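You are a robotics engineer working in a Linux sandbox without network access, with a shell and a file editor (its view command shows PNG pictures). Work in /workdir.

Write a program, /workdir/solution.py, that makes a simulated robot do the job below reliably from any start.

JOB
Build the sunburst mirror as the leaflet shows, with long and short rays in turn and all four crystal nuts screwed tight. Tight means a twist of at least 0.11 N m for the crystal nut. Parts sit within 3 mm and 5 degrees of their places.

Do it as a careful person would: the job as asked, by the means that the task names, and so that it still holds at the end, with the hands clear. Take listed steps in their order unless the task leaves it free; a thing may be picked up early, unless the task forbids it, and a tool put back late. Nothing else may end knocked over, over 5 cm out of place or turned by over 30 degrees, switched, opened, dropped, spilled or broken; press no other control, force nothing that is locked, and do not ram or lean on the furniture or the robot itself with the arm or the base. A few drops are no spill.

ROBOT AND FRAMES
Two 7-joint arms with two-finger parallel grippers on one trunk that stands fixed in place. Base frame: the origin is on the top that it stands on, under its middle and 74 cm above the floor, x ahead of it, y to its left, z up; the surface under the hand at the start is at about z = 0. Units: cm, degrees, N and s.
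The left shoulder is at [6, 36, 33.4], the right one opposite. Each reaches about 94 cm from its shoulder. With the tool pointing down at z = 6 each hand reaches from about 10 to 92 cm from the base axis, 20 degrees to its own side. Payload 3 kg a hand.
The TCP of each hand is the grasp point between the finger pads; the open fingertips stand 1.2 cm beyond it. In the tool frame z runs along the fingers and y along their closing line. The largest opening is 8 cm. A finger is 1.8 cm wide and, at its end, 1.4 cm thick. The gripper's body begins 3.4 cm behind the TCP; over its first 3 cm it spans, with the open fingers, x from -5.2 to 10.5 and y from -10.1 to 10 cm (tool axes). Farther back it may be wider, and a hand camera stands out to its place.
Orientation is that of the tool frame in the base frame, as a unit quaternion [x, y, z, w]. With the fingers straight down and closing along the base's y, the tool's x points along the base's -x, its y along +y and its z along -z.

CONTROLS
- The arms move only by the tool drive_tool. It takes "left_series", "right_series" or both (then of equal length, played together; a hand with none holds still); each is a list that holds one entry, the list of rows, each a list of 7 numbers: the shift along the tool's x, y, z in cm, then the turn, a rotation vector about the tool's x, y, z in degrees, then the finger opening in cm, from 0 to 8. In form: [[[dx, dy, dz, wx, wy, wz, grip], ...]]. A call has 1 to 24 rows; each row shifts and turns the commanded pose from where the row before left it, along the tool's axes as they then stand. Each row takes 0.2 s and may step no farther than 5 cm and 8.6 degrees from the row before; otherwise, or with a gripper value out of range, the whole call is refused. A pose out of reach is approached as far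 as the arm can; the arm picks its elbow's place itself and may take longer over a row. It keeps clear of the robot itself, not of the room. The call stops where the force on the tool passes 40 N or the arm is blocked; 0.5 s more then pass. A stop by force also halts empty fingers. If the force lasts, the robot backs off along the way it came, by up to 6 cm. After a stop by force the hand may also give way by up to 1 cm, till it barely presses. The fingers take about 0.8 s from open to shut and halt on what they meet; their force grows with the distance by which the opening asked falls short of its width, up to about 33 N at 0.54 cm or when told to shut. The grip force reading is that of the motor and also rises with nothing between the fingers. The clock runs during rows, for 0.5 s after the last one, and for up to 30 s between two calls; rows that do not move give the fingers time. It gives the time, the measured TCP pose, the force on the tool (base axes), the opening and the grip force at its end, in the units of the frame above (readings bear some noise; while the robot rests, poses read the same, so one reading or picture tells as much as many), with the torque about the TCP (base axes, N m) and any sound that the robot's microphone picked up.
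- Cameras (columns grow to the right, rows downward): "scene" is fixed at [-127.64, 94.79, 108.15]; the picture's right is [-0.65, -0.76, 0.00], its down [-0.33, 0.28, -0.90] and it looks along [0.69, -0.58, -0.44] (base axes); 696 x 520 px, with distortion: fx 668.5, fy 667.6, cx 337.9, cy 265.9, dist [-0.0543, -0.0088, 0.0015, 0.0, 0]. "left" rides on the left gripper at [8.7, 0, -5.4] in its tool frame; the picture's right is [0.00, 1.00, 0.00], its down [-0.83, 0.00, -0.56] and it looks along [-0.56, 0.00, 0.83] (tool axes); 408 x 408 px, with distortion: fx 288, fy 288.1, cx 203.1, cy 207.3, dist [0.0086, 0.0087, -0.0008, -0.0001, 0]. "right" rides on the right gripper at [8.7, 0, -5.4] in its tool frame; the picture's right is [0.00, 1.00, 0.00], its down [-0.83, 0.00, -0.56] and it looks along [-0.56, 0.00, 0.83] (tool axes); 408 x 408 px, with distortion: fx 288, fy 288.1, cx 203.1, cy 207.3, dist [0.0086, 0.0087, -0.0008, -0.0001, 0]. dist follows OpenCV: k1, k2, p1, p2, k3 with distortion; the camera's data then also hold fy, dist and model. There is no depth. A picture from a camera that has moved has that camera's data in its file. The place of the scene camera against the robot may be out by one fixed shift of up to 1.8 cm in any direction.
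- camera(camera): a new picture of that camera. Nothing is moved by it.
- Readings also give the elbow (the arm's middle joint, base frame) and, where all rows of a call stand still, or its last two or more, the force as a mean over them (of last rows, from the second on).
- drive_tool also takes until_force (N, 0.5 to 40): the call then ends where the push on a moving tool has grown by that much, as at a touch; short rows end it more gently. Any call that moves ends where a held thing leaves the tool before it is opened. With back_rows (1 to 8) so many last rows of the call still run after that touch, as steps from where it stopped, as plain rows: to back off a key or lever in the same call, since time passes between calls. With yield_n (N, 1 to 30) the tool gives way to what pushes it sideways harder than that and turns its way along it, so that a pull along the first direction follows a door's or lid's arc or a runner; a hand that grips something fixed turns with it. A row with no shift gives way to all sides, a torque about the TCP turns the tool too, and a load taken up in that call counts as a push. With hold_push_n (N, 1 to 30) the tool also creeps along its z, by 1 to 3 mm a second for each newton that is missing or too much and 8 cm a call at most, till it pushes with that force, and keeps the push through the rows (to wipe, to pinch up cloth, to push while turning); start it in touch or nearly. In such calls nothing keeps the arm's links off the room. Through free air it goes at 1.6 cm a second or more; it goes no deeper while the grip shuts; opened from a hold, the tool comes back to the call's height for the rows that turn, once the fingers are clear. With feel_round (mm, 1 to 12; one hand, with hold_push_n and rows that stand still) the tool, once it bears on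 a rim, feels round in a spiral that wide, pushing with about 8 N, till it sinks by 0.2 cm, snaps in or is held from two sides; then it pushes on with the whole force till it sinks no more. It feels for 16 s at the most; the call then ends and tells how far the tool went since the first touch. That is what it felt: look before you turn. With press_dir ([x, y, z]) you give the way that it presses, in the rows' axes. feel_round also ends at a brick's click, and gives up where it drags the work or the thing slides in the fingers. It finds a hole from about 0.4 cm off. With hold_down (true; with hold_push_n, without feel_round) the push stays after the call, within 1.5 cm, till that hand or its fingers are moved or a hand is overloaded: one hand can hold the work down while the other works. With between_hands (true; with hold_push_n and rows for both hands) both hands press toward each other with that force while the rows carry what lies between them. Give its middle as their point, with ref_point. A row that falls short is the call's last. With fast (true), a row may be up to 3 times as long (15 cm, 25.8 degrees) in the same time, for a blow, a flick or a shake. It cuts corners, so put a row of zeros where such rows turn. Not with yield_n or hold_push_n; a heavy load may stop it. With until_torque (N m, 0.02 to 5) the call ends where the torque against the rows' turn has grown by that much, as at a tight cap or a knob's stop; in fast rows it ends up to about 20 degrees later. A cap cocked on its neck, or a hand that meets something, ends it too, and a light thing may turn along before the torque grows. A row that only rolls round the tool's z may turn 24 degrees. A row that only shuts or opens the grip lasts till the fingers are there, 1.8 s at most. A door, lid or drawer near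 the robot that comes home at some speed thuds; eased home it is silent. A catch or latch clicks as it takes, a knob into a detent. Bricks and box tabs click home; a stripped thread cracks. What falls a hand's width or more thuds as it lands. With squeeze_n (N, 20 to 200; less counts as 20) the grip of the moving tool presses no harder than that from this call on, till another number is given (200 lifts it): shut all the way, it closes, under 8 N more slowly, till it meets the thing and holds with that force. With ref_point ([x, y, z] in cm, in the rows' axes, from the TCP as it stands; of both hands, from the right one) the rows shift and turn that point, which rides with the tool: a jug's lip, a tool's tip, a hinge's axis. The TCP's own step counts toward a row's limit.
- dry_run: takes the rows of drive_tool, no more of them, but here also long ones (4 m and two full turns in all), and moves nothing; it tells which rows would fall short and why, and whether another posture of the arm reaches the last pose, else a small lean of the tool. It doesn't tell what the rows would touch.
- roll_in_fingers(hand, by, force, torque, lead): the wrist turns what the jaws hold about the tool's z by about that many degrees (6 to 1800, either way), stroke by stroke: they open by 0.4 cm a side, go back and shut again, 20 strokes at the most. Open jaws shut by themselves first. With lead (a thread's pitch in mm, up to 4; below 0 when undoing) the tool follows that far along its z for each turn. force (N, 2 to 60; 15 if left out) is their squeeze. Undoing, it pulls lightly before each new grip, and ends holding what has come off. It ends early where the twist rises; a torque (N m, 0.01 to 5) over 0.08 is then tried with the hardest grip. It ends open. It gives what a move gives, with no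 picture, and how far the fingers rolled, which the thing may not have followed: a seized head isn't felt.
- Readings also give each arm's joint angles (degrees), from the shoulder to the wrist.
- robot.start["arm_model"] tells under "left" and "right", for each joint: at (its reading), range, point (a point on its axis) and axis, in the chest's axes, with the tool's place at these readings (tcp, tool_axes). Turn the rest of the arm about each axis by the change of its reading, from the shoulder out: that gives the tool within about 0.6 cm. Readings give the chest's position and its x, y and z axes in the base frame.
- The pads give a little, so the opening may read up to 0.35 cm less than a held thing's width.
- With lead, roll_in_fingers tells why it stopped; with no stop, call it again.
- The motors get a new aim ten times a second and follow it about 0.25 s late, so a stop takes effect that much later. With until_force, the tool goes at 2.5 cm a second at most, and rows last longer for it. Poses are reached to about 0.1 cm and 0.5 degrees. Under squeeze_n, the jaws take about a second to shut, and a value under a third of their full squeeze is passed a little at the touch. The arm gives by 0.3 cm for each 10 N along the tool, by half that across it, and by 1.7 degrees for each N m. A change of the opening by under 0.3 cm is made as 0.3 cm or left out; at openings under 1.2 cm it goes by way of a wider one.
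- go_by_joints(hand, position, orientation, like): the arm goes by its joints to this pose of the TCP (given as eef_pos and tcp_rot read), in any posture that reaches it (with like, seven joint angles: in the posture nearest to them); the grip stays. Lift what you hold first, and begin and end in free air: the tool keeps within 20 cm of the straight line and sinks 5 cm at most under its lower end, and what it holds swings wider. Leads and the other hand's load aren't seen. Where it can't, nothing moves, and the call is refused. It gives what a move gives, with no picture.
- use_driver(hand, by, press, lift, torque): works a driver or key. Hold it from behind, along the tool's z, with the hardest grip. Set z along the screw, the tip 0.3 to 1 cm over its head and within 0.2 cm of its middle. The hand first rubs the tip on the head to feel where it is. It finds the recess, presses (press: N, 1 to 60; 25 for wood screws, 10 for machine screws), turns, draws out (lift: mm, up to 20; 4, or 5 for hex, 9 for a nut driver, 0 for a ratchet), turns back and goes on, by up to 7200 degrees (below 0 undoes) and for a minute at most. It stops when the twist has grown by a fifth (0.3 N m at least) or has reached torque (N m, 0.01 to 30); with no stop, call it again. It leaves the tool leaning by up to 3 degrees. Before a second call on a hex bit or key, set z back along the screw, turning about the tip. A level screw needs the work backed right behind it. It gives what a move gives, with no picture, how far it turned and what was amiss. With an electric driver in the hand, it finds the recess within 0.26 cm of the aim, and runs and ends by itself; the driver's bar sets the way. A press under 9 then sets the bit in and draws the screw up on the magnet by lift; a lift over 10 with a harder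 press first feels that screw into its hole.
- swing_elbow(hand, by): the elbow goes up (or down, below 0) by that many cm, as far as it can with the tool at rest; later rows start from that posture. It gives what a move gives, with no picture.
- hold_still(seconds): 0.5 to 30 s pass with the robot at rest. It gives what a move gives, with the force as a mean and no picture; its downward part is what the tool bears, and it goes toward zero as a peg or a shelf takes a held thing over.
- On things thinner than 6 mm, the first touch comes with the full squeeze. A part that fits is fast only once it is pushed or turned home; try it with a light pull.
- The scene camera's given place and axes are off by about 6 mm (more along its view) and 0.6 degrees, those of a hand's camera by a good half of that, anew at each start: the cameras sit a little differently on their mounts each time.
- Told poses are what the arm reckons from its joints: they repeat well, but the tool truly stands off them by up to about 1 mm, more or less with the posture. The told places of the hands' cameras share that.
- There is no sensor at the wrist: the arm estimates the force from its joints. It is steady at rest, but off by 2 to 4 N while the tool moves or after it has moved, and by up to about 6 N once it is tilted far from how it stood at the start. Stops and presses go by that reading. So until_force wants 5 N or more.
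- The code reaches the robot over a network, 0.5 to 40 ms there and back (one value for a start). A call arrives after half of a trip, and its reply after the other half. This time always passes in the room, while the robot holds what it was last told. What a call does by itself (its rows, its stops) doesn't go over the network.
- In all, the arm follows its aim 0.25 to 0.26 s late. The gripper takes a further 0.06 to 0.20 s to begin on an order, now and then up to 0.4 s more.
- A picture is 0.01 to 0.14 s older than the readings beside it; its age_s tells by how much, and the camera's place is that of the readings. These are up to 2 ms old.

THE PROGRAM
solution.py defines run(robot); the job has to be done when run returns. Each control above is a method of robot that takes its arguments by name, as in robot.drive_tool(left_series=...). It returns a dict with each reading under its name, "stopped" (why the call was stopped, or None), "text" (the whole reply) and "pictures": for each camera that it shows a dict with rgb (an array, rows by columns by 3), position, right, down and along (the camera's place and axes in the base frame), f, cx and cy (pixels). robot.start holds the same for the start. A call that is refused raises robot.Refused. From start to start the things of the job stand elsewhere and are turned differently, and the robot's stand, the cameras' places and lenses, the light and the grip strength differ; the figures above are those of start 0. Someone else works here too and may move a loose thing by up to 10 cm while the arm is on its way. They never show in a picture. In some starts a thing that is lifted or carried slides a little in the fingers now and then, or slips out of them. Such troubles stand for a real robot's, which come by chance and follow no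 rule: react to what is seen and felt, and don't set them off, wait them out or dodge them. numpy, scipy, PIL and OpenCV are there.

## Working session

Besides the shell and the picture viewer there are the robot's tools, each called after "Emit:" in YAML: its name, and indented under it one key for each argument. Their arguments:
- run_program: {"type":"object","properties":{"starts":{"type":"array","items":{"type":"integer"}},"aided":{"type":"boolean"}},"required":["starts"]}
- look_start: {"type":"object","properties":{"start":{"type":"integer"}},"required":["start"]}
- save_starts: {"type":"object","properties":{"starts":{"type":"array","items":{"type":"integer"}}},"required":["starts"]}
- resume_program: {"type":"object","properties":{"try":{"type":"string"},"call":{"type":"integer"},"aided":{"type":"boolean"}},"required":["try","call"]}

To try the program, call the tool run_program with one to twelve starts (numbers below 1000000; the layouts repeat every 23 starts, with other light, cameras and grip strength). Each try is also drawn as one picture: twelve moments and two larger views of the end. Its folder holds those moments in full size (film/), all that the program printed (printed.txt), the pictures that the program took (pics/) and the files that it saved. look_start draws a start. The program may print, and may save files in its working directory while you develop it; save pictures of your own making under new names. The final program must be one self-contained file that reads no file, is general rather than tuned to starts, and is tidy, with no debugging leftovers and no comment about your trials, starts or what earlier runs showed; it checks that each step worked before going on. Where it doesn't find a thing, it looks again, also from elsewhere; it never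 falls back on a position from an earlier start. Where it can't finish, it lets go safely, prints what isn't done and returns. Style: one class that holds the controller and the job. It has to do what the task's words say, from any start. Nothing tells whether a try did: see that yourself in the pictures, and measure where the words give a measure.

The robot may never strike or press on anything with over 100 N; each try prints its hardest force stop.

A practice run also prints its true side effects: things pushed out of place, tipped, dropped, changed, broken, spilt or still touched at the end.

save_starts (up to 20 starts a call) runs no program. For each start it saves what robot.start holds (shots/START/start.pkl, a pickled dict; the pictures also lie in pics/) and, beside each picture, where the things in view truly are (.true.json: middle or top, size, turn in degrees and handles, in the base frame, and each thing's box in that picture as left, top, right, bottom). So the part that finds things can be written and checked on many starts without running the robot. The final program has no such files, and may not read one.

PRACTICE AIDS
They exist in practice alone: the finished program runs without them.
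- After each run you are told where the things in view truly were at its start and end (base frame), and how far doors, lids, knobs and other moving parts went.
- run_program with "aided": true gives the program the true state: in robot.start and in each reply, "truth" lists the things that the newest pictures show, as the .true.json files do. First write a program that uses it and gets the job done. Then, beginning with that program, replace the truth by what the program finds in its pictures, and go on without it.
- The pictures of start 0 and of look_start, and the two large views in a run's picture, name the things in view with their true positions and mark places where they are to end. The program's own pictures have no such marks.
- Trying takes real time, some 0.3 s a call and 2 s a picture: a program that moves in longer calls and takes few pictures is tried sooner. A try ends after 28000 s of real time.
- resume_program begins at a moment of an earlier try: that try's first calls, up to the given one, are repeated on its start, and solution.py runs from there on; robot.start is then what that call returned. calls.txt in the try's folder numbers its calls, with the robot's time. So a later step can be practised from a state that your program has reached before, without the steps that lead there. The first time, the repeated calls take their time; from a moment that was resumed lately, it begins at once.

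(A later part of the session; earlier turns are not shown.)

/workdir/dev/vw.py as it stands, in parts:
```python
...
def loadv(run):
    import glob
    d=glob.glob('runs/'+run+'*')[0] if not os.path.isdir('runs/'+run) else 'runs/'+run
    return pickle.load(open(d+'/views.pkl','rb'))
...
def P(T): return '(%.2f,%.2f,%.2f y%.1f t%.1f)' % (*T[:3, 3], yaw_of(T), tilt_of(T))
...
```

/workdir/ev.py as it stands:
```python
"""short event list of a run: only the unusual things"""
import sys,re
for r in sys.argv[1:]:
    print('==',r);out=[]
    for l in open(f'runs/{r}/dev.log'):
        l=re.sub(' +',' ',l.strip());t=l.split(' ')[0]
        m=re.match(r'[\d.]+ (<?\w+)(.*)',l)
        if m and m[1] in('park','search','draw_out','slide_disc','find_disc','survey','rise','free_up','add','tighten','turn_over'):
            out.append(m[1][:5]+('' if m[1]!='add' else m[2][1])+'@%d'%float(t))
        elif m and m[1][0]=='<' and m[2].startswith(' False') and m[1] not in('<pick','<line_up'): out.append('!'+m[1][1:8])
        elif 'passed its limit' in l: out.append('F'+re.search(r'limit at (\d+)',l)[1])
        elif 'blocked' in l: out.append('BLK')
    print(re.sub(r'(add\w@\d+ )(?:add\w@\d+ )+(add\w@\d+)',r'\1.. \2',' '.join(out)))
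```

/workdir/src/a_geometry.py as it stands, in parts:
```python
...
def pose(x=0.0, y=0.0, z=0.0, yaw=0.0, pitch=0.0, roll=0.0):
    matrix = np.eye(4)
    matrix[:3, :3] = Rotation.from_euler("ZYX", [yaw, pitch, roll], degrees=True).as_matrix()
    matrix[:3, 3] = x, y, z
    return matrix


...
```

View /workdir/v/a.png

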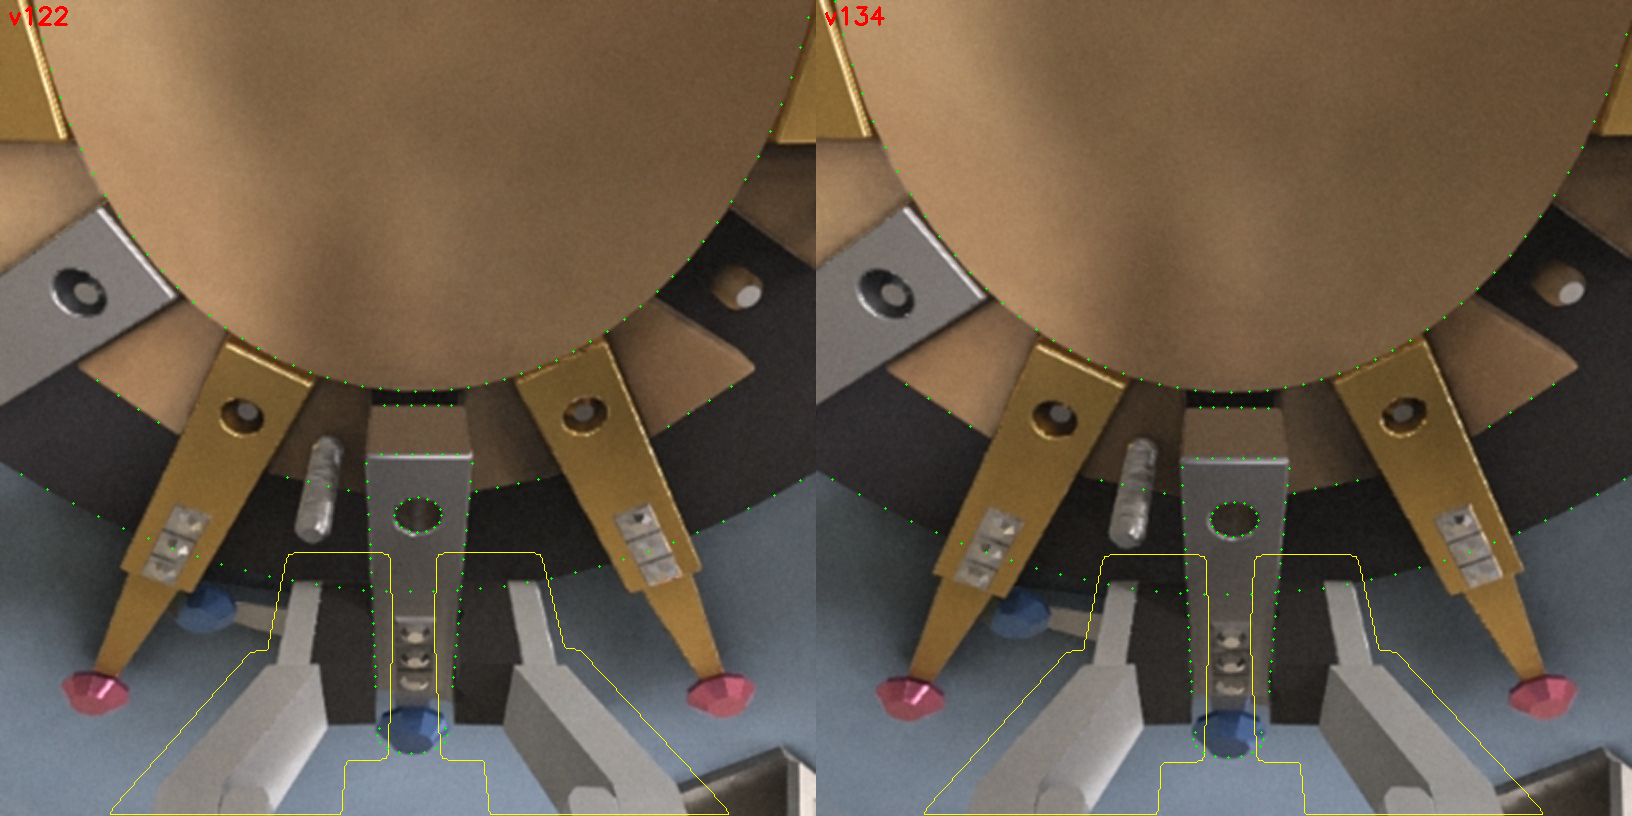

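```bash
cd /workdir && export OMP_NUM_THREADS=1 OPENBLAS_NUM_THREADS=1 && python ev.py 016_start44 016_start43 016_start35 | cut -c1-700; cat > /tmp/a.py <<'E'
__name__='x'
exec(open('dev/vw.py').read())
V=loadv('016_start44')
last=None
for i,d in enumerate(V[:150]):
    s=sorted(tuple(p.pose[:2,3].round().astype(int).tolist()) for p in d['loose'] if p.kind=='short ray')
    if last is None or set(s)-set(last) and min([min(np.hypot(a[0]-b[0],a[1]-b[1]) for b in last or [(0,0)]) for a in set(s)-set(last)])>2: print(i,round(d['time']),s,None if d['disc'] is None else P(d['disc']))
    last=s
E
python /tmp/a.py; python dev/vw.py 016_start44 6 9 10 35 36 37 raw
```

```text
== 016_start44
F101 surve@8 BLK BLK park@93 park@108 park@123 park@148 searc@157 park@175 slide@186 find_@206 addl@223 park@234 !sink !sink addl@267 .. addl@324 !sink !sink !sink park@351 addl@376 free_@376 draw_@376 searc@393 rise@399 addl@429 free_@429 draw_@429 searc@450 park@468 adds@501 .. adds@569 free_@569 draw_@569 F40 searc@585 free_@596 draw_@596 searc@607 !sink !sink !sink park@642 !sink !sink !sink park@677 !sink !sink !sink park@712 !sink !sink !sink park@747 !sink !sink !sink park@780 searc@798 park@808 adds@833 !sink adds@858 free_@860 draw_@860 searc@881 park@894 addm@926 searc@938 rise@938 !recogni addb@967 .. addn@1228 !measure park@1247 !measure find_@1255 searc@1261 !recogni searc@1265 
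== 016_start43
F108 surve@8 park@92 park@107 park@123 park@144 slide@157 find_@181 addl@200 .. addl@239 searc@250 !recogni addl@272 free_@272 park@285 free_@294 draw_@294 searc@307 park@316 addl@341 free_@341 park@356 addl@379 free_@379 draw_@379 F40 searc@392 rise@392 adds@427 .. adds@466 !measure park@481 find_@489 adds@508 .. adds@553 !sink !sink !sink park@583 !sink addm@617 searc@637 rise@647 surve@649 addb@722 park@734 find_@743 park@757 find_@765 searc@783 rise@793 surve@796 addn@858 addn@1105 !measure park@1127 find_@1135 park@1150 find_@1158 !measure park@1172 !measure find_@1179 slide@1183 find_@1190 slide@1192 find_@1200 slide@1202 find_@1209 slide@1212 find_@1219 slide@1221 find_@1228 slide@123
== 016_start35
surve@10 park@90 park@109 park@123 park@138 searc@160 !recogni free_@163 draw_@163 F40 searc@172 free_@173 draw_@173 searc@184 park@194 slide@204 find_@234 addl@252 !sink addl@275 !sink !sink !sink park@302 addl@325 searc@346 addl@377 addl@403 free_@403 draw_@403 searc@416 park@432 addl@459 free_@459 draw_@459 F40 searc@472 park@481 adds@512 .. adds@556 searc@577 searc@609 adds@640 .. adds@691 rise@691 surve@695 addm@766 .. addn@1056 searc@1064 !recogni park@1082 !measure find_@1090 park@1103 find_@1110 park@1124 find_@1132 slide@1134 find_@1141 slide@1145 find_@1153 slide@1156 find_@1163 slide@1166 find_@1174 slide@1177 find_@1185 slide@1187 find_@1195 slide@1198 find_@1205 slide@1208 find_
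0 6 [] None
14 66 [(20, 34), (24, 1), (32, -3), (32, 39), (41, 45), (45, 3)] (26.41,18.11,0.00 y9.5 t0.0)
21 103 [(14, -8), (20, 34), (32, -3), (32, 39), (41, 45), (45, 3)] (26.46,18.13,0.00 y8.8 t0.0)
23 118 [(14, -8), (20, 34), (25, -24), (32, 39), (41, 45), (45, 3)] (26.46,18.13,0.00 y8.8 t0.0)
106 593 [(23, 37), (41, 45)] (39.99,-7.75,0.01 y12.5 t0.0)
110 611 [(23, 37), (38, 47)] (39.99,-7.75,0.01 y12.5 t0.0)
118 654 [(23, 37), (61, -1)] (39.96,-7.72,0.02 y12.3 t0.0)
125 690 [(23, 37), (61, -1)] (39.95,-7.73,0.01 y12.2 t0.0)
131 724 [(23, 37), (61, -1)] (39.95,-7.75,0.02 y12.2 t0.0)
137 759 [(23, 37), (61, -1)] (39.94,-7.72,0.02 y12.2 t0.0)
143 792 [(23, 37), (61, -1)] (39.94,-7.74,0.02 y12.2 t0.0)
145 803 [(23, 37), (48, 2), (61, -1)] (39.85,-7.69,0.00 y12.1 t0.0)
147 820 [(23, 37), (32, 15), (61, -1)] (39.85,-7.69,0.00 y12.1 t0.0)
```

View /workdir/v/a.png

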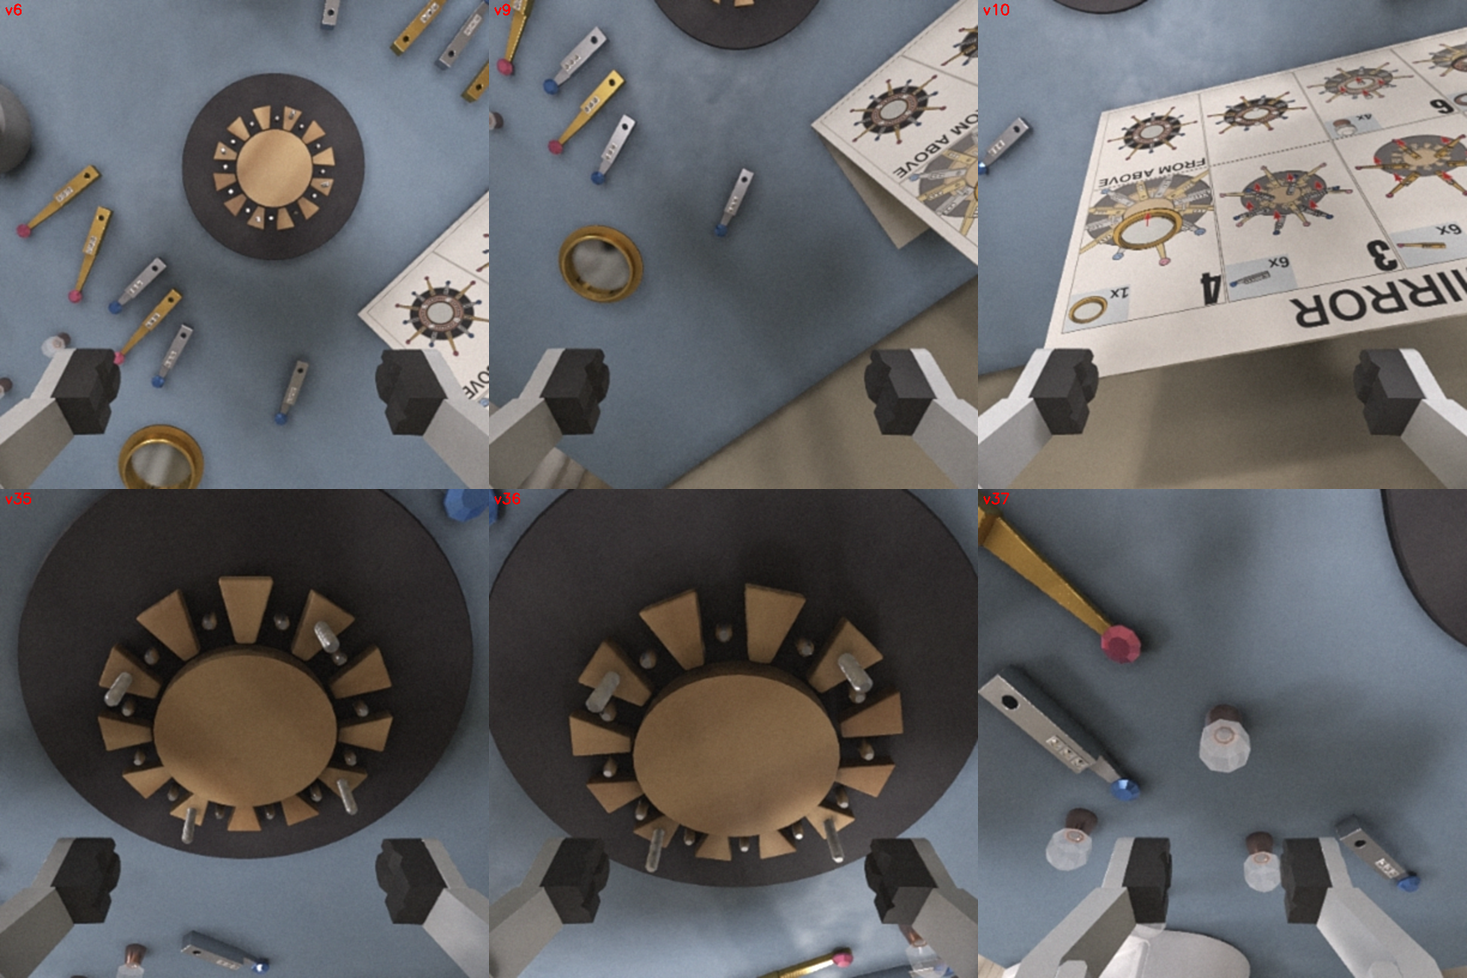

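```bash
cd /workdir && ls && wc -l src/*.py dev/*.py
```

```text
L.sh
build.py
dev
ed.py
ev.py
lay.py
lg.sh
mont.py
nuts.py
pics
runs
shots
sinks.py
solution.py
src
start0
v
    94 src/a_geometry.py
   139 src/b_kit.py
   370 src/c_vision.py
   102 src/d_map.py
   116 src/e_arm.py
   802 src/f_job.py
    39 dev/ba.py
    16 dev/c1.py
    34 dev/e1.py
    26 dev/e2.py
    39 dev/e3.py
    31 dev/e4.py
    58 dev/geo.py
    29 dev/geo2.py
    19 dev/geo3.py
     3 dev/m1.py
     6 dev/m2.py
     2 dev/m3.py
    12 dev/m4.py
     5 dev/m5.py
    31 dev/off.py
    31 dev/p1.py
    37 dev/refit.py
    12 dev/show.py
    59 dev/sim.py
    21 dev/stat.py
    16 dev/t1.py
    20 dev/t2.py
     7 dev/t3.py
    31 dev/t4.py
    19 dev/t5.py
    30 dev/vis0.py
    33 dev/vw.py
    73 dev/wrap.py
    62 dev/xlib.py
  2424 total
```

```bash
cd /workdir && cat src/a_geometry.py src/b_kit.py
```

```text
"""Build the sunburst mirror with one arm and its hand camera.

The arm nearest to the backing disc does the work. It calibrates its camera on
the disc, surveys the table, slides the disc to a spot where the whole sunburst
is within reach, and then follows the leaflet: long rays, short rays, mirror,
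bezel, nuts. Every part is looked at before it is taken, in the hand, and after
it has been put in.

Lengths are in cm and angles in degrees. Poses are 4 x 4 matrices. The "hand
frame" has its origin at the TCP, z up the fingers, y along their closing line
and x pointing away from the camera.
"""
import itertools
from types import SimpleNamespace

import cv2
import numpy as np
from scipy import ndimage
from scipy.spatial import KDTree
from scipy.spatial.transform import Rotation

# ------------------------------------------------------------------ geometry

HAND_TO_TOOL = np.diag([-1.0, 1.0, -1.0, 1.0])


def pose(x=0.0, y=0.0, z=0.0, yaw=0.0, pitch=0.0, roll=0.0):
    matrix = np.eye(4)
    matrix[:3, :3] = Rotation.from_euler("ZYX", [yaw, pitch, roll], degrees=True).as_matrix()
    matrix[:3, 3] = x, y, z
    return matrix


def nudge(step):
    """Pose from a shift and a rotation vector."""
    matrix = np.eye(4)
    matrix[:3, :3] = cv2.Rodrigues(np.radians(np.asarray(step[3:6], float)))[0]
    matrix[:3, 3] = step[:3]
    return matrix


def offset(start, end):
    """Shift and rotation vector that lead from one pose to another, in the first one's axes."""
    matrix = np.linalg.solve(start, end)
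    return np.r_[matrix[:3, 3], Rotation.from_matrix(matrix[:3, :3]).as_rotvec(degrees=True)]


def raised(matrix, height):
    return pose(z=height) @ matrix


def levelled(matrix, z=0.0):
    return pose(*matrix[:2, 3], z, yaw_of(matrix))


def carry(matrix, points):
    return np.asarray(points) @ matrix[:3, :3].T + matrix[:3, 3]


def yaw_of(matrix):
    return np.degrees(np.arctan2(matrix[1, 0], matrix[0, 0]))


def tilt_of(matrix):
    return np.degrees(np.arccos(np.clip(matrix[2, 2], -1, 1)))


def distance(one, other):
    """Horizontal distance between two poses."""
    return np.linalg.norm(one[:2, 3] - other[:2, 3])


def is_near(one, other, length, angle):
    step = offset(one, other)
    return np.linalg.norm(step[:3]) <= length and np.linalg.norm(step[3:]) <= angle


def wrap(angle, period=360.0):
    return (angle + period / 2) % period - period / 2


def ring(radius, z, count=24, x=0.0, y=0.0, phase=0.0):
    angles = np.radians(phase + np.arange(count) * 360 / count)
    return np.stack([x + radius * np.cos(angles), y + radius * np.sin(angles), np.full(count, z)], 1)


def box(xs, ys, zs):
    return np.array(list(itertools.product(xs, ys, zs)), float)


def prism(profile, count=24, x=0.0, y=0.0, phase=0.0):
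    """Corners of a turned body, given as (radius, z) pairs."""
    return np.vstack([ring(radius, z, count, x, y, phase) for radius, z in profile])


# ----------------------------------------------------- the parts of the kit

PLATE_RADIUS, PLATE_TOP = 10.2, 0.59
HUB_RADIUS, HUB_TOP = 4.05, 1.93
SLOT_HALF_WIDTH, WEDGE_RADIUS, WEDGE_TOP = 0.773, 6.6, 1.34
PIN_CIRCLE = 5.3
STUD_CIRCLE, STUD_RADIUS, STUD_TOP = 5.7, 0.25, 3.48
STUD_ANGLES = (15, 105, 195, 285)
RAY_START, RAY_END, RAY_HALF_WIDTH, RAY_TOP, RAY_HOLE = -1.09, 4.39, 0.7, 1.2, 0.335
GEM_AT = {"long ray": 9.9, "short ray": 6.9}
GEM_COLOUR = {"long ray": "pink", "short ray": "blue"}
FLANGE_RADIUS, FLANGE_TOP, RIM_INNER, RIM_OUTER, RIM_TOP = 5.37, 0.3, 4.07, 4.32, 1.62
BEZEL_INNER, BEZEL_FLOOR, BEZEL_HOLE, WALL_INNER, WALL_OUTER, WALL_TOP = 4.55, 0.4, 0.35, 6.8, 7.12, 1.58
NUT_CONE = ((0.875, 0.0), (0.65, 1.2))
NUT_CRYSTAL = ((0.65, 1.2), (1.125, 1.7), (1.125, 2.5), (0.62, 3.1))
THREAD_PITCH, THREAD_LENGTH = 0.08, 0.45
KIT = {"long ray": 6, "short ray": 6, "mirror": 1, "bezel": 1, "nut": 4}
LEAFLET_WIDTH, LEAFLET_SLOPE, LEAFLET_TOP = 42.0, 1.9, 28.0


def without(parts, *left_out):
    return [part for part in parts if not any(part is other for other in left_out)]


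def stud_at(angle):
    return pose(yaw=angle) @ pose(x=STUD_CIRCLE)


def solids(kind):
    """Convex bodies, as corner lists, that together hold a part."""
    if kind in GEM_AT:
        gem = GEM_AT[kind]
        return [box((RAY_START, RAY_END), (-RAY_HALF_WIDTH, RAY_HALF_WIDTH), (0, RAY_TOP)),
                np.vstack([box([RAY_END], (-0.6, 0.6), (0, 0.6)), box([gem], (-0.3, 0.3), (0, 0.4))]),
                prism(((0.78, 0.4), (0.78, 0.8), (0.4, 1.1)), 8, x=gem)]
    if kind == "mirror":
        return [prism(((FLANGE_RADIUS, 0), (FLANGE_RADIUS, FLANGE_TOP), (RIM_OUTER, RIM_TOP)))]
    if kind == "bezel":
        return [prism(((WALL_OUTER + 0.1, 0), (WALL_OUTER + 0.1, WALL_TOP)), 36)]
    if kind == "nut":
        return [prism(NUT_CONE, 16), prism(NUT_CRYSTAL, 8)]
    return [prism(((PLATE_RADIUS, 0), (PLATE_RADIUS, PLATE_TOP)), 36),
            prism(((WEDGE_RADIUS + 0.1, 0), (WEDGE_RADIUS + 0.1, HUB_TOP)))] + [
        carry(stud_at(angle), prism(((STUD_RADIUS, 0), (STUD_RADIUS, STUD_TOP)), 8)) for angle in STUD_ANGLES]


# An edge is an array of rows (point, tangent). The functions below give the
# edges of a part that show well from the point "eye", all in the part's frame.

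def line_edge(start, end, count):
    start, end = np.array(start, float), np.array(end, float)
    points = start + (np.arange(count)[:, None] + 0.5) / count * (end - start)
    return np.hstack([points, np.tile(end - start, (count, 1))])


def round_edge(radius, z, count, x=0.0, y=0.0):
    """A circle that runs anticlockwise; a negative radius makes it run clockwise."""
    points = ring(abs(radius), z, count, x, y)
    return np.hstack([points, np.cross([0, 0, np.sign(radius)], points - [x, y, z])])


def brink(edge, eye):
    """That share of a level edge whose side face, to its right, is turned away from the eye."""
    return edge[(np.cross(edge[:, 3:], [0, 0, 1]) * (eye - edge[:, :3])).sum(1) < 0]


def front(edge, eye):
    return edge[(np.cross(edge[:, 3:], [0, 0, 1]) * (eye - edge[:, :3])).sum(1) > 0]


def outline(corners, eye, spacing=0.25):
    """Silhouette of a convex body."""
    axes = np.linalg.svd((corners.mean(0) - eye)[None])[2]
    seen = (corners - eye) @ axes.T
    hull = corners[cv2.convexHull(np.float32(seen[:, 1:] / seen[:, :1]), returnPoints=False)[:, 0]]
    return np.vstack([line_edge(start, end, max(1, round(np.linalg.norm(end - start) / spacing)))
                      for start, end in zip(hull, np.roll(hull, -1, 0))])


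def moved(edge, place):
    return np.hstack([carry(place, edge[:, :3]), edge[:, 3:] @ place[:3, :3].T])


def disc_edges(eye):
    edges = [brink(round_edge(PLATE_RADIUS, PLATE_TOP, 120), eye), round_edge(HUB_RADIUS, HUB_TOP, 96)]
    wedge = np.vstack([line_edge([4.4, SLOT_HALF_WIDTH, WEDGE_TOP], [6.4, SLOT_HALF_WIDTH, WEDGE_TOP], 5),
                       line_edge([6.4, -SLOT_HALF_WIDTH, WEDGE_TOP], [4.4, -SLOT_HALF_WIDTH, WEDGE_TOP], 5)])
    back = line_edge([WEDGE_RADIUS, -0.75, WEDGE_TOP], [WEDGE_RADIUS, 0.75, WEDGE_TOP], 4)
    slot = np.vstack([wedge, moved(back, pose(yaw=15))])
    return np.vstack(edges + [brink(moved(slot, pose(yaw=angle)), eye) for angle in range(0, 360, 30)])


def stud_edges(eye):
    profile = (STUD_RADIUS, STUD_TOP - 0.9), (STUD_RADIUS, STUD_TOP - 0.14), (STUD_RADIUS - 0.09, STUD_TOP)
    edge = outline(prism(profile, 12), eye, 0.12)
    return edge[edge[:, 2] > STUD_TOP - 0.85]


def ray_edges(kind, eye):
    half, top = RAY_HALF_WIDTH, RAY_TOP
    ends = [line_edge([RAY_START, half - 0.1, z], [RAY_START, 0.1 - half, z], 6) for z in (top, 0)]
    gem = round_edge(0.75, 0.7, 16, x=GEM_AT[kind])
    return np.vstack([line_edge([RAY_START, -half, top], [RAY_END, -half, top], 18),
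                      line_edge([RAY_END, half, top], [RAY_START, half, top], 18),
                      ends[0], front(ends[1], eye), round_edge(-RAY_HOLE, top, 16),
                      gem[gem[:, 0] > GEM_AT[kind] - 0.4]])


def mirror_edges(eye):
    flange = round_edge(FLANGE_RADIUS, FLANGE_TOP, 72)
    hidden = np.linalg.norm((flange[:, :3] + (eye - flange[:, :3]) * (RIM_TOP - FLANGE_TOP)
                             / (eye[2] - FLANGE_TOP))[:, :2], axis=1) < RIM_OUTER + 0.15
    return np.vstack([flange[~hidden], front(round_edge(FLANGE_RADIUS, 0.0, 72), eye),
                      brink(round_edge(RIM_OUTER, RIM_TOP, 72), eye),
                      brink(round_edge(-RIM_INNER, RIM_TOP, 72), eye)])


def bezel_edges(eye):
    floor = np.vstack([round_edge(-BEZEL_INNER, BEZEL_FLOOR, 90), front(round_edge(-BEZEL_INNER, 0.0, 90), eye)]
                      + [round_edge(-BEZEL_HOLE, BEZEL_FLOOR, 14, *stud_at(angle)[:2, 3]) for angle in STUD_ANGLES])
    rise = (WALL_TOP - floor[:, 2:3]) / (eye[2] - floor[:, 2:3])
    hidden = np.linalg.norm((floor[:, :3] + (eye - floor[:, :3]) * rise)[:, :2], axis=1) > WALL_INNER - 0.05
    return np.vstack([floor[~hidden], brink(round_edge(WALL_OUTER, WALL_TOP, 120), eye),
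                      brink(round_edge(-WALL_INNER, WALL_TOP, 120), eye)])


def nut_edges(eye):
    cone, crystal = (outline(corners, eye, 0.2) for corners in solids("nut"))
    rise = (1.7 - cone[:, 2:3]) / (eye[2] - cone[:, 2:3])
    hidden = np.linalg.norm((cone[:, :3] + (eye - cone[:, :3]) * rise)[:, :2], axis=1) < 1.2
    return np.vstack([cone[~hidden], crystal[crystal[:, 2] > 1.6]])


def edges_of(kind, eye):
    if kind in GEM_AT:
        return ray_edges(kind, eye)
    return dict(disc=disc_edges, stud=stud_edges, mirror=mirror_edges, bezel=bezel_edges, nut=nut_edges)[kind](eye)
```

```bash
cd /workdir && sed -n 1,420p src/f_job.py
```

```text
# ------------------------------------------------------------------- the job

APPROACH_OPENING = {"long ray": 2.4, "short ray": 2.4, "mirror": 1.4, "bezel": 1.5, "nut": 3.4, "disc": 2.0}
HELD_WIDTH = {"long ray": 1.32, "short ray": 1.32, "mirror": 0.35, "bezel": 0.4, "nut": 2.05, "disc": 0.45}
SURVEY = [(36, bearing, 31, 0, 27) for bearing in (-80, -48, -16, 16, 48, 78)] + [
    (52, bearing, 34, 0, 15) for bearing in (70, 42, 14, -14, -42, -68)]
WORK_ROOM, WORK_RADIUS = 18.5, (41.5, 58.0)
HOVER, CARRY = 6.0, 2.2
NO_GRASP = 200.0    # the cost of a part that can't be gripped
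TWIST = 0.16    # N m; the nuts count as tight from 0.11


def grasps(kind):
    """Ways to hold a part, as (cost, the hand's pose in the part's frame)."""
    leans = [(pitch, 0) for pitch in (0, 12, 22, 32, -12)]
    if kind in GEM_AT:
        spots = [pose(x=3.05, z=1.5)]
        leans += [(pitch, roll) for pitch in (0, 12, 22, 32) for roll in (-7, 7, -13, 13)]
    elif kind == "nut":
        spots = [pose(z=2.9, yaw=22.5 + angle) for angle in range(0, 360, 45)]
        leans += [(-21, 0), (-28, 0), (42, 0)]
    else:
        radius, z, angles = {"mirror": ((RIM_INNER + RIM_OUTER) / 2, 1.85, range(0, 360, 30)),
                             "bezel": ((WALL_INNER + WALL_OUTER) / 2, 2.0, np.add(STUD_ANGLES, 45))}[kind]
        spots = [pose(yaw=angle) @ pose(radius, 0, z, side) for angle in angles for side in (90, -90)]
    options = []
    for spot, (pitch, roll) in itertools.product(spots, leans):
        lean = pose(pitch=pitch, roll=roll)
        sag = -1.2 - carry(lean, hand_points(APPROACH_OPENING[kind])[:18])[:, 2].min()
        options.append((abs(pitch) + 2.5 * abs(roll), raised(spot, sag) @ lean))
    return options


def seats(kind):
    """Where parts of a kind belong, as poses in the disc's frame."""
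    if kind in GEM_AT:
        first = 0 if kind == "long ray" else 30
        return [pose(yaw=angle) @ pose(PIN_CIRCLE, 0, PLATE_TOP) for angle in range(first, 360, 60)]
    if kind == "mirror":
        return [pose(z=HUB_TOP, yaw=angle) for angle in range(0, 360, 15)]
    if kind == "bezel":
        return [pose(z=HUB_TOP + FLANGE_TOP, yaw=angle) for angle in range(0, 360, 90)]
    return [raised(stud_at(angle), HUB_TOP + FLANGE_TOP + BEZEL_FLOOR) for angle in STUD_ANGLES]


class SunburstBuilder:
    """Drives the robot through the job and keeps track of where the parts are."""

    def __init__(self, robot):
        self.robot = robot
        self.reading = robot.start
        self.arms = {side: arm_model(robot.start, side) for side in ("left", "right")}
        self.side = "right"         # the working arm
        self.opening = 8.0          # what its fingers were last told
        self.mount = np.eye(4)      # its camera's true pose against the told one
        self.tone = None            # the table's colour in that camera
        self.ground = None          # heights of all that is no part of the kit
        self.disc = None
        self.spot = None            # where the disc is to stand for the work
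        self.loose = []             # parts on the table
        self.fitted = []            # parts on the disc; .seat is their pose in its frame
        self.held = None            # the part in the hand; .grip is its pose in the hand's frame
        self.missed = []            # poses that the arm set out for in vain

    # -------------------------------------------------------------- moving

    @property
    def arm(self):
        return self.arms[self.side]

    @property
    def hand(self):
        tool = pose(*self.reading[self.side + "_eef_pos"])
        tool[:3, :3] = Rotation.from_quat(self.reading[self.side + "_tcp_rot"]).as_matrix()
        return tool @ HAND_TO_TOOL

    @property
    def width(self):
        return self.reading[self.side + "_width"]

    def call(self, control, **arguments):
        self.reading = getattr(self.robot, control)(**arguments)

    def drive(self, path, stride=4.5, rests=1, **options):
        """Run along a path of close poses. False if the move was stopped or fell far short."""
        stops = [self.hand]
        for place, ahead in zip(path, path[1:] + [None]):
            if ahead is None or not is_near(stops[-1], ahead, stride, 8.4):
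                stops.append(place)
        stops += stops[-1:] * rests
        for first in range(0, len(stops) - 1, 24):
            self.call("drive_tool", **self.series(stops[first:first + 25]), **options)
            if self.reading["stopped"] or not is_near(self.hand, stops[first:first + 25][-1], 2.5, 8):
                return False
        return True

    def series(self, stops):
        """The rows that lead the working hand from pose to pose, as an argument of the controls."""
        tools = [place @ HAND_TO_TOOL for place in stops]
        return {self.side + "_series": [[[*map(float, offset(*step)), self.opening] for step in zip(tools, tools[1:])]]}

    def move(self, goal, stride=4.5, **options):
        return self.drive(straight(self.hand, goal, min(1.0, stride / 2)), stride, **options)

    def lower(self, goal, stride=0.4):
        """Move gently to a pose. False if something was touched on the way."""
        return self.move(goal, stride, until_force=7.0)

    def set_fingers(self, opening):
        self.opening = float(opening)
        self.drive([self.hand])

    def jump(self, goal):
        """Go by the joints to a pose well above the table, with the elbow upright."""
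        joints = solve_joints(self.arm, goal)
        self.call("go_by_joints", hand=self.side, position=goal[:3, 3].tolist(),
                  orientation=Rotation.from_matrix((goal @ HAND_TO_TOOL)[:3, :3]).as_quat().tolist(),
                  **({} if joints is None else {"like": joints.tolist()}))

    def assembly(self):
        for part in self.fitted:
            part.pose = self.disc.pose @ part.seat
        return [self.disc] + self.fitted

    def obstacles(self, left_out=()):
        parts = without(self.loose + self.assembly(), *left_out)
        return np.maximum(grown(self.ground, 0.5), grown(with_parts(np.zeros(MAP_SHAPE), parts), 0.25))

    def is_free(self, path, heights, opening, cargo=()):
        """Whether the arm can take all poses of a path without its hand or cargo touching anything."""
        points = np.vstack([hand_points(opening), np.reshape(cargo, (-1, 3))])
        swept = np.array([np.vstack([carry(place, points), wrist_points(self.arm, place)]) for place in path])
        below = heights[map_cells(swept)]
        if ((swept[..., 2] < below + 0.3) & (below > 0)).any() or swept[..., 2].min() < -0.1:
            return False
        return all(solve_joints(self.arm, place) is not None or is_near(place, self.hand, 4, 15)
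                   for place in path[::-2] + path[:1])

    def cargo(self):
        return carry(self.held.grip, underside(self.held.kind)) if self.held else ()

    def reaches(self, path):
        """Whether the robot's own check of its joints and its body lets the arm follow a path."""
        stops = [self.hand] + path[::-(len(path) // 20 + 1)][::-1]
        return "short" not in self.robot.dry_run(**self.series(stops))["text"]

    def ways(self, goal):
        """Paths to a pose: the lowest and shortest first, then some by way of random stops."""
        start, end = polar(self.arm, self.hand), polar(self.arm, goal)
        wrist = -self.arm.sense * self.reading[self.side + "_joint angles"][6]
        start[3] = wrist + wrap(start[3] - wrist)
        hanging = -(self.cargo() @ self.hand[2, :3]).min() if self.held else 1.8
        bands = [(0, 99), (34, 99), (34, 44)] + [(radius, radius) for radius in (36, 44, 52, 60, 68)]
        for z, (near, far) in itertools.product((0, 4.2, 6.5, 9, 14, 22), bands):
            vias = [np.r_[np.clip(stop[0], near, far), stop[1], max(stop[2], z + hanging), stop[3:]]
                    for stop in (start, end)]
            lifts = [np.r_[stop[:2], via[2:]] for stop, via in zip((start, end), vias)] if z < 9 else vias
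            yield swing(self.arm, [start, lifts[0], *vias, lifts[1], end]) or [goal]
        dice = np.random.default_rng(len(self.missed))
        for top in np.linspace(8, 32, 250):
            lifts = [stop + [0, 0, dice.uniform(0, 5), 0, 0, 0] for stop in (start, end)]
            vias = [np.r_[dice.uniform(32, 60), stop[1] + dice.normal(0, 15), hanging + dice.uniform(4.2, top),
                          stop[3] * dice.uniform() + dice.normal(0, 40), stop[4:] * dice.uniform()]
                    for stop in (start, end)]
            yield swing(self.arm, [start, lifts[0], *vias, lifts[1], end])

    def route(self, goal, *onward):
        """A free way to a pose from which the arm can go on straight to further poses, or None."""
        heights, cargo = self.obstacles(), self.cargo()
        free = (path for path in self.ways(goal) if self.is_free(path[2:] or path, heights, self.width, cargo))
        if not self.is_free([goal], heights, self.width, cargo):
            return None
        return next((path for path in itertools.islice(free, 3) if self.reaches(path + through(goal, *onward))), None)

    def follow(self, path):
        """Drive along a route. If the arm doesn't get to its end, it backs off."""
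        behind, goal = [self.hand] + path, path[-1]
        if self.drive(path) and (is_near(self.hand, goal, 0.4, 2) or self.move(goal)):
            return True
        self.missed.append(goal)
        reached = np.argmin([np.linalg.norm(offset(self.hand, place) * [3, 3, 3, 1, 1, 1]) for place in behind])
        self.drive(behind[max(0, reached - 8):reached + 1][::-1])
        return False

    def approach(self, options, opening=None):
        """Go to the first goal that can be reached, and return its label; None if there is none.

        Each option is a label, a goal in free air and the poses that the hand is to take after it.
        """
        if opening is not None:
            self.opening = float(opening)
        self.right_elbow()
        untried = (option for option in options if not any(is_near(option[1], goal, 1, 5) for goal in self.missed))
        for label, *poses in itertools.islice(untried, 10):
            path = self.route(*poses)
            if path is not None and self.follow(path):
                return label
        return None

    def rise(self):
        """Lift the hand high above the table. False if there is no way."""
        bearing = np.clip(polar(self.arm, self.hand)[1], -70, 70)
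        paths = (self.route(from_polar(self.arm, radius, bearing * part, 33, 0, 20))
                 for part, radius in itertools.product((1, 0.5, 0), (38, 45)))
        return any(path is not None and self.follow(path) for path in paths)

    def right_elbow(self):
        """Undo a sideways swing of the elbow."""
        _, lean, swung, *_ = self.reading[self.side + "_joint angles"]
        joints = solve_joints(self.arm, self.hand)
        if abs(swung) > 75:
            if self.rise():
                self.jump(self.hand)
        elif abs(swung) > 30 and abs(lean) > 15 and joints is not None and (
                abs(joints[6] - self.arm.limits[6].mean()) < np.ptp(self.arm.limits[6]) / 2 - 5):
            self.call("swing_elbow", hand=self.side, by=30.0)

    # -------------------------------------------------------------- looking

    def look(self):
        view = make_view(self.robot.camera(camera=self.side)["pictures"][self.side], self.hand, self.width)
        set_mount(view, self.mount)
        classify(view, table_tone([view]) if self.tone is None else self.tone)
        return view

    def spot_disc(self, views):
        """The views that show the bare disc whole where it was last seen, each with the disc's pose."""
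        fits = [(view, fit_rough(view, "disc", place)) for view in views for place in find_round(view, "disc")
                if (presence(view, SimpleNamespace(kind="disc", pose=place)) or 0) > 0.35]
        sightings = [(view, levelled(fit.pose)) for view, fit in fits if fit.quality > 0.65]
        return [(view, place) for view, place in sightings if distance(place, sightings[-1][1]) < 1.5]

    def choose_arm(self):
        """Find the disc from above. The arm nearest to it works, and the other is parked high up."""
        for self.side in self.arms:
            self.move(raised(self.hand, max(0, 32 - self.hand[2, 3])))
        for self.side in self.arms:
            self.jump(from_polar(self.arm, 34, 0, 45, 0, 25))
        for bearing, self.side in itertools.product((0, 45, -60), ("right", "left")):
            if bearing:
                self.jump(from_polar(self.arm, 34, self.arm.sense * bearing, 45, 0, 25))
            sightings = self.spot_disc([self.look()])
            if bearing:
                self.jump(from_polar(self.arm, 34, 0, 45, 0, 25))
            if sightings:
                worker, self.side = sorted(self.arms, key=lambda side: distance(self.arms[side].base, sightings[0][1]))
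                self.jump(from_polar(self.arm, 32, 0, 62, 0, 25))
                self.side = worker
                return
        raise RuntimeError("the backing disc was not found")

    def survey(self):
        """Look over the whole table: find the loose parts and map all else. The first time, find the disc too."""
        views = []
        for radius, bearing, *rest in SURVEY:
            self.jump(from_polar(self.arm, radius, self.arm.sense * bearing, *rest))
            self.call("hold_still", seconds=0.5)
            views.append(self.look())
        self.tone = table_tone(views)
        for view in views:
            classify(view, self.tone)
        if self.disc is None:
            sightings = self.spot_disc(views)
            if not sightings:
                raise RuntimeError("the backing disc was not found")
            seen_in = [view for view, _ in sightings]
            fit = calibrate(seen_in, sightings[0][1], self.mount)
            self.mount = fit.mount
            for view in views:
                set_mount(view, self.mount)
            self.disc = SimpleNamespace(kind="disc", pose=orient_bare_disc(seen_in, levelled(fit.pose)))
        self.loose = []
        self.add_missing(views)
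        self.ground = with_robot(carve_heights(views, self.loose + self.assembly()),
                                 [arm.base for arm in self.arms.values()])
        self.jump(from_polar(self.arm, 36, polar(self.arm, self.hand)[1], 31, 0, 27))

    def missing(self, kind):
        return KIT[kind] - sum(part.kind == kind for part in self.loose + self.fitted + [self.held] if part)

    def add_missing(self, views):
        for kind in KIT:
            if self.missing(kind):
                found = find_parts(views, kind, self.loose + self.assembly())
                self.loose += [part for part in found if part.quality + part.score > 1.5][:self.missing(kind)]

    def look_down_on(self, place, height, turn=0.0):
        """A view of a spot from above, or None if the hand can't get there."""
        radius, bearing = polar(self.arm, place)[:2]
        heights = self.obstacles()
        goals = (from_polar(self.arm, radius + beyond, bearing, height, turn, pitch)
                 for beyond, pitch in itertools.product((5, -1, 11, -7, 17), (25, 10, 35)))
        options = ((True, goal) for goal in goals if self.is_free([goal], heights, self.width, self.cargo()))
        return self.look() if self.approach(options) else None

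    def search(self, place):
        """Look around a spot for parts that are not where they were thought to be."""
        for height, turn in ((20, 0), (26, 40), (26, -40)):
            view = self.look_down_on(place, height, turn)
            if view is not None:
                self.track_disc(view)
                self.forget_absent(view)
                self.add_missing([view])
                if not any(map(self.missing, KIT)):
                    return

    def forget_absent(self, view):
        everything = self.loose + self.assembly()
        scores = [presence(view, part, without(everything, part)) for part in self.loose]
        self.loose = [part for part, score in zip(self.loose, scores) if score is None or score > 0.35]

    def track(self, view, part):
        """Measure a loose part that should be close to its known pose. False if it isn't there."""
        if part.kind in TURN_PERIOD or part.kind == "mirror":
            starts = find_round(view, part.kind)
        else:
            starts = find_rays(view, part.kind)
        starts = [pose(*start[:3, 3], yaw_of(start if part.kind in GEM_AT else part.pose))
                  for start in starts if distance(start, part.pose) < 1.5]
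        fit = max((fit_rough(view, part.kind, start) for start in starts + [part.pose]), key=lambda fit: fit.quality)
        if fit.quality < 0.65:
            return False
        period = TURN_PERIOD.get(part.kind, 360)
        part.pose = pose(*fit.pose[:2, 3], 0, yaw_of(part.pose) + wrap(yaw_of(fit.pose) - yaw_of(part.pose), period))
        return True

    def in_front(self, *kinds):
        """Bodies of the held part and of the fitted ones of some kinds."""
        if self.held:
            self.held.pose = self.hand @ self.held.grip
        return placed_solids([part for part in self.assembly() if part.kind in kinds] + [self.held] * bool(self.held))

    def track_disc(self, view):
        """Measure the disc where it should be. False if it isn't there or can't be seen."""
        studs = placed_solids([self.disc])[2:]
        riders = [("stud", [stud_at(angle) for angle in STUD_ANGLES], self.in_front("mirror", "nut"))]
        if any(part and part.kind == "mirror" for part in self.fitted + [self.held]):
            riders += [(kind, [part.seat for part in self.fitted if part.kind == kind],
                        self.in_front("mirror", "bezel", "nut") + studs) for kind in GEM_AT]
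        fit = fit_edges([view], "disc", levelled(self.disc.pose), (0.3, 0.3, 0.06, 0.1, 0.1, 1.0), (7, 4, 3, 2, 2),
                        self.in_front(*KIT) + studs, riders)
        if fit.quality < 0.6 or fit.count < 40:
            return False
        self.disc.pose = fit.pose
        return True

    def find_disc(self):
        """Look for the disc around its last known place."""
        known = self.disc.pose
        for height, turn in ((22, 0), (30, 30), (30, -30), (38, 0)):
            view = self.look_down_on(known, height, turn)
            for place in find_round(view, "disc") if view else []:
                self.disc.pose = orient_disc(view, pose(*place[:2, 3], 0, yaw_of(known)), self.fitted)
                if self.track_disc(view):
                    return
                self.disc.pose = known
        raise RuntimeError("the backing disc was lost from sight")

    def calibrate_close(self):
        """Calibrate the camera on the bare disc, from all sides that the arm can reach."""
        views, bearing = [], polar(self.arm, self.disc.pose)[1]
        for yaw, z in ((0, 18), (-70, 9), (0, 6), (70, 9), (150, 7)):
            side = pose(*self.disc.pose[:2, 3], 0, bearing + self.arm.sense * yaw)
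            goals = [side @ pose(ahead + z * np.tan(np.radians(pitch)), 0, z, 0, pitch) for ahead in (0, 4, 8)
                     for pitch in ((28, 35) if z > 10 else (0, 12, 24))]
            heights = self.obstacles()
            if self.approach(((True, goal) for goal in goals if self.is_free([goal], heights, 8)), 8):
                views.append(self.look())
        fit = calibrate(views, self.disc.pose, self.mount) if len(views) > 1 else None
        if fit is None or fit.quality < 0.85:
            return False
        self.mount, self.disc.pose = fit.mount, levelled(fit.pose)
        return True

    # -------------------------------------------------------------- handling

    def free_grasps(self, part, heights):
        """Ways to hold a part that nothing hinders, the handiest first, as (cost, the hand's pose in its frame)."""
        wrist = polar(self.arm, self.hand)[3]
        options = [(cost + 0.05 * abs(polar(self.arm, part.pose @ grasp)[3] - wrist / 3), grasp)
                   for cost, grasp in grasps(part.kind)]
        for cost, grasp in sorted(options, key=lambda option: option[0]):
            path = [part.pose @ grasp @ pose(z=height) for height in np.linspace(0, HOVER, 6)]
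            if self.is_free(path, heights, APPROACH_OPENING[part.kind]):
                yield cost, grasp

    def grasp_cost(self, kind, place, heights):
        return next(self.free_grasps(SimpleNamespace(kind=kind, pose=place), heights), (NO_GRASP,))[0]

    def recognise(self, part):
        """Measure the loose part below the hand. False if it has moved and has to be approached anew."""
        before, view = part.pose, self.look()
        if not self.track(view, part):
            self.relocate(part)
            return False
        return is_near(before, part.pose, 1.5, 25)

    def relocate(self, part):
        self.loose = without(self.loose, part)
        self.search(part.pose)

    def pick(self, part):
        """Take a loose part and lift it. False if it isn't in the hand."""
        options = ((grasp, part.pose @ grasp @ pose(z=HOVER), part.pose @ grasp)
                   for _, grasp in self.free_grasps(part, self.obstacles([part])))
        grasp = self.approach(options, APPROACH_OPENING[part.kind])
        if grasp is None and not self.free_up(part):
            raise RuntimeError(f"a {part.kind} lies where it can't be reached")
        if grasp is None or not self.recognise(part):
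            return False
        goal = part.pose @ grasp
        if not (self.move(goal @ pose(z=2.2)) and self.lower(goal)):
            self.move(goal @ pose(z=HOVER))
            return False
        grip = np.linalg.solve(self.hand, part.pose)
        self.set_fingers(0)
        if abs(self.width - HELD_WIDTH[part.kind]) > 0.33:
            self.set_fingers(APPROACH_OPENING[part.kind])
            self.move(goal @ pose(z=HOVER))
```

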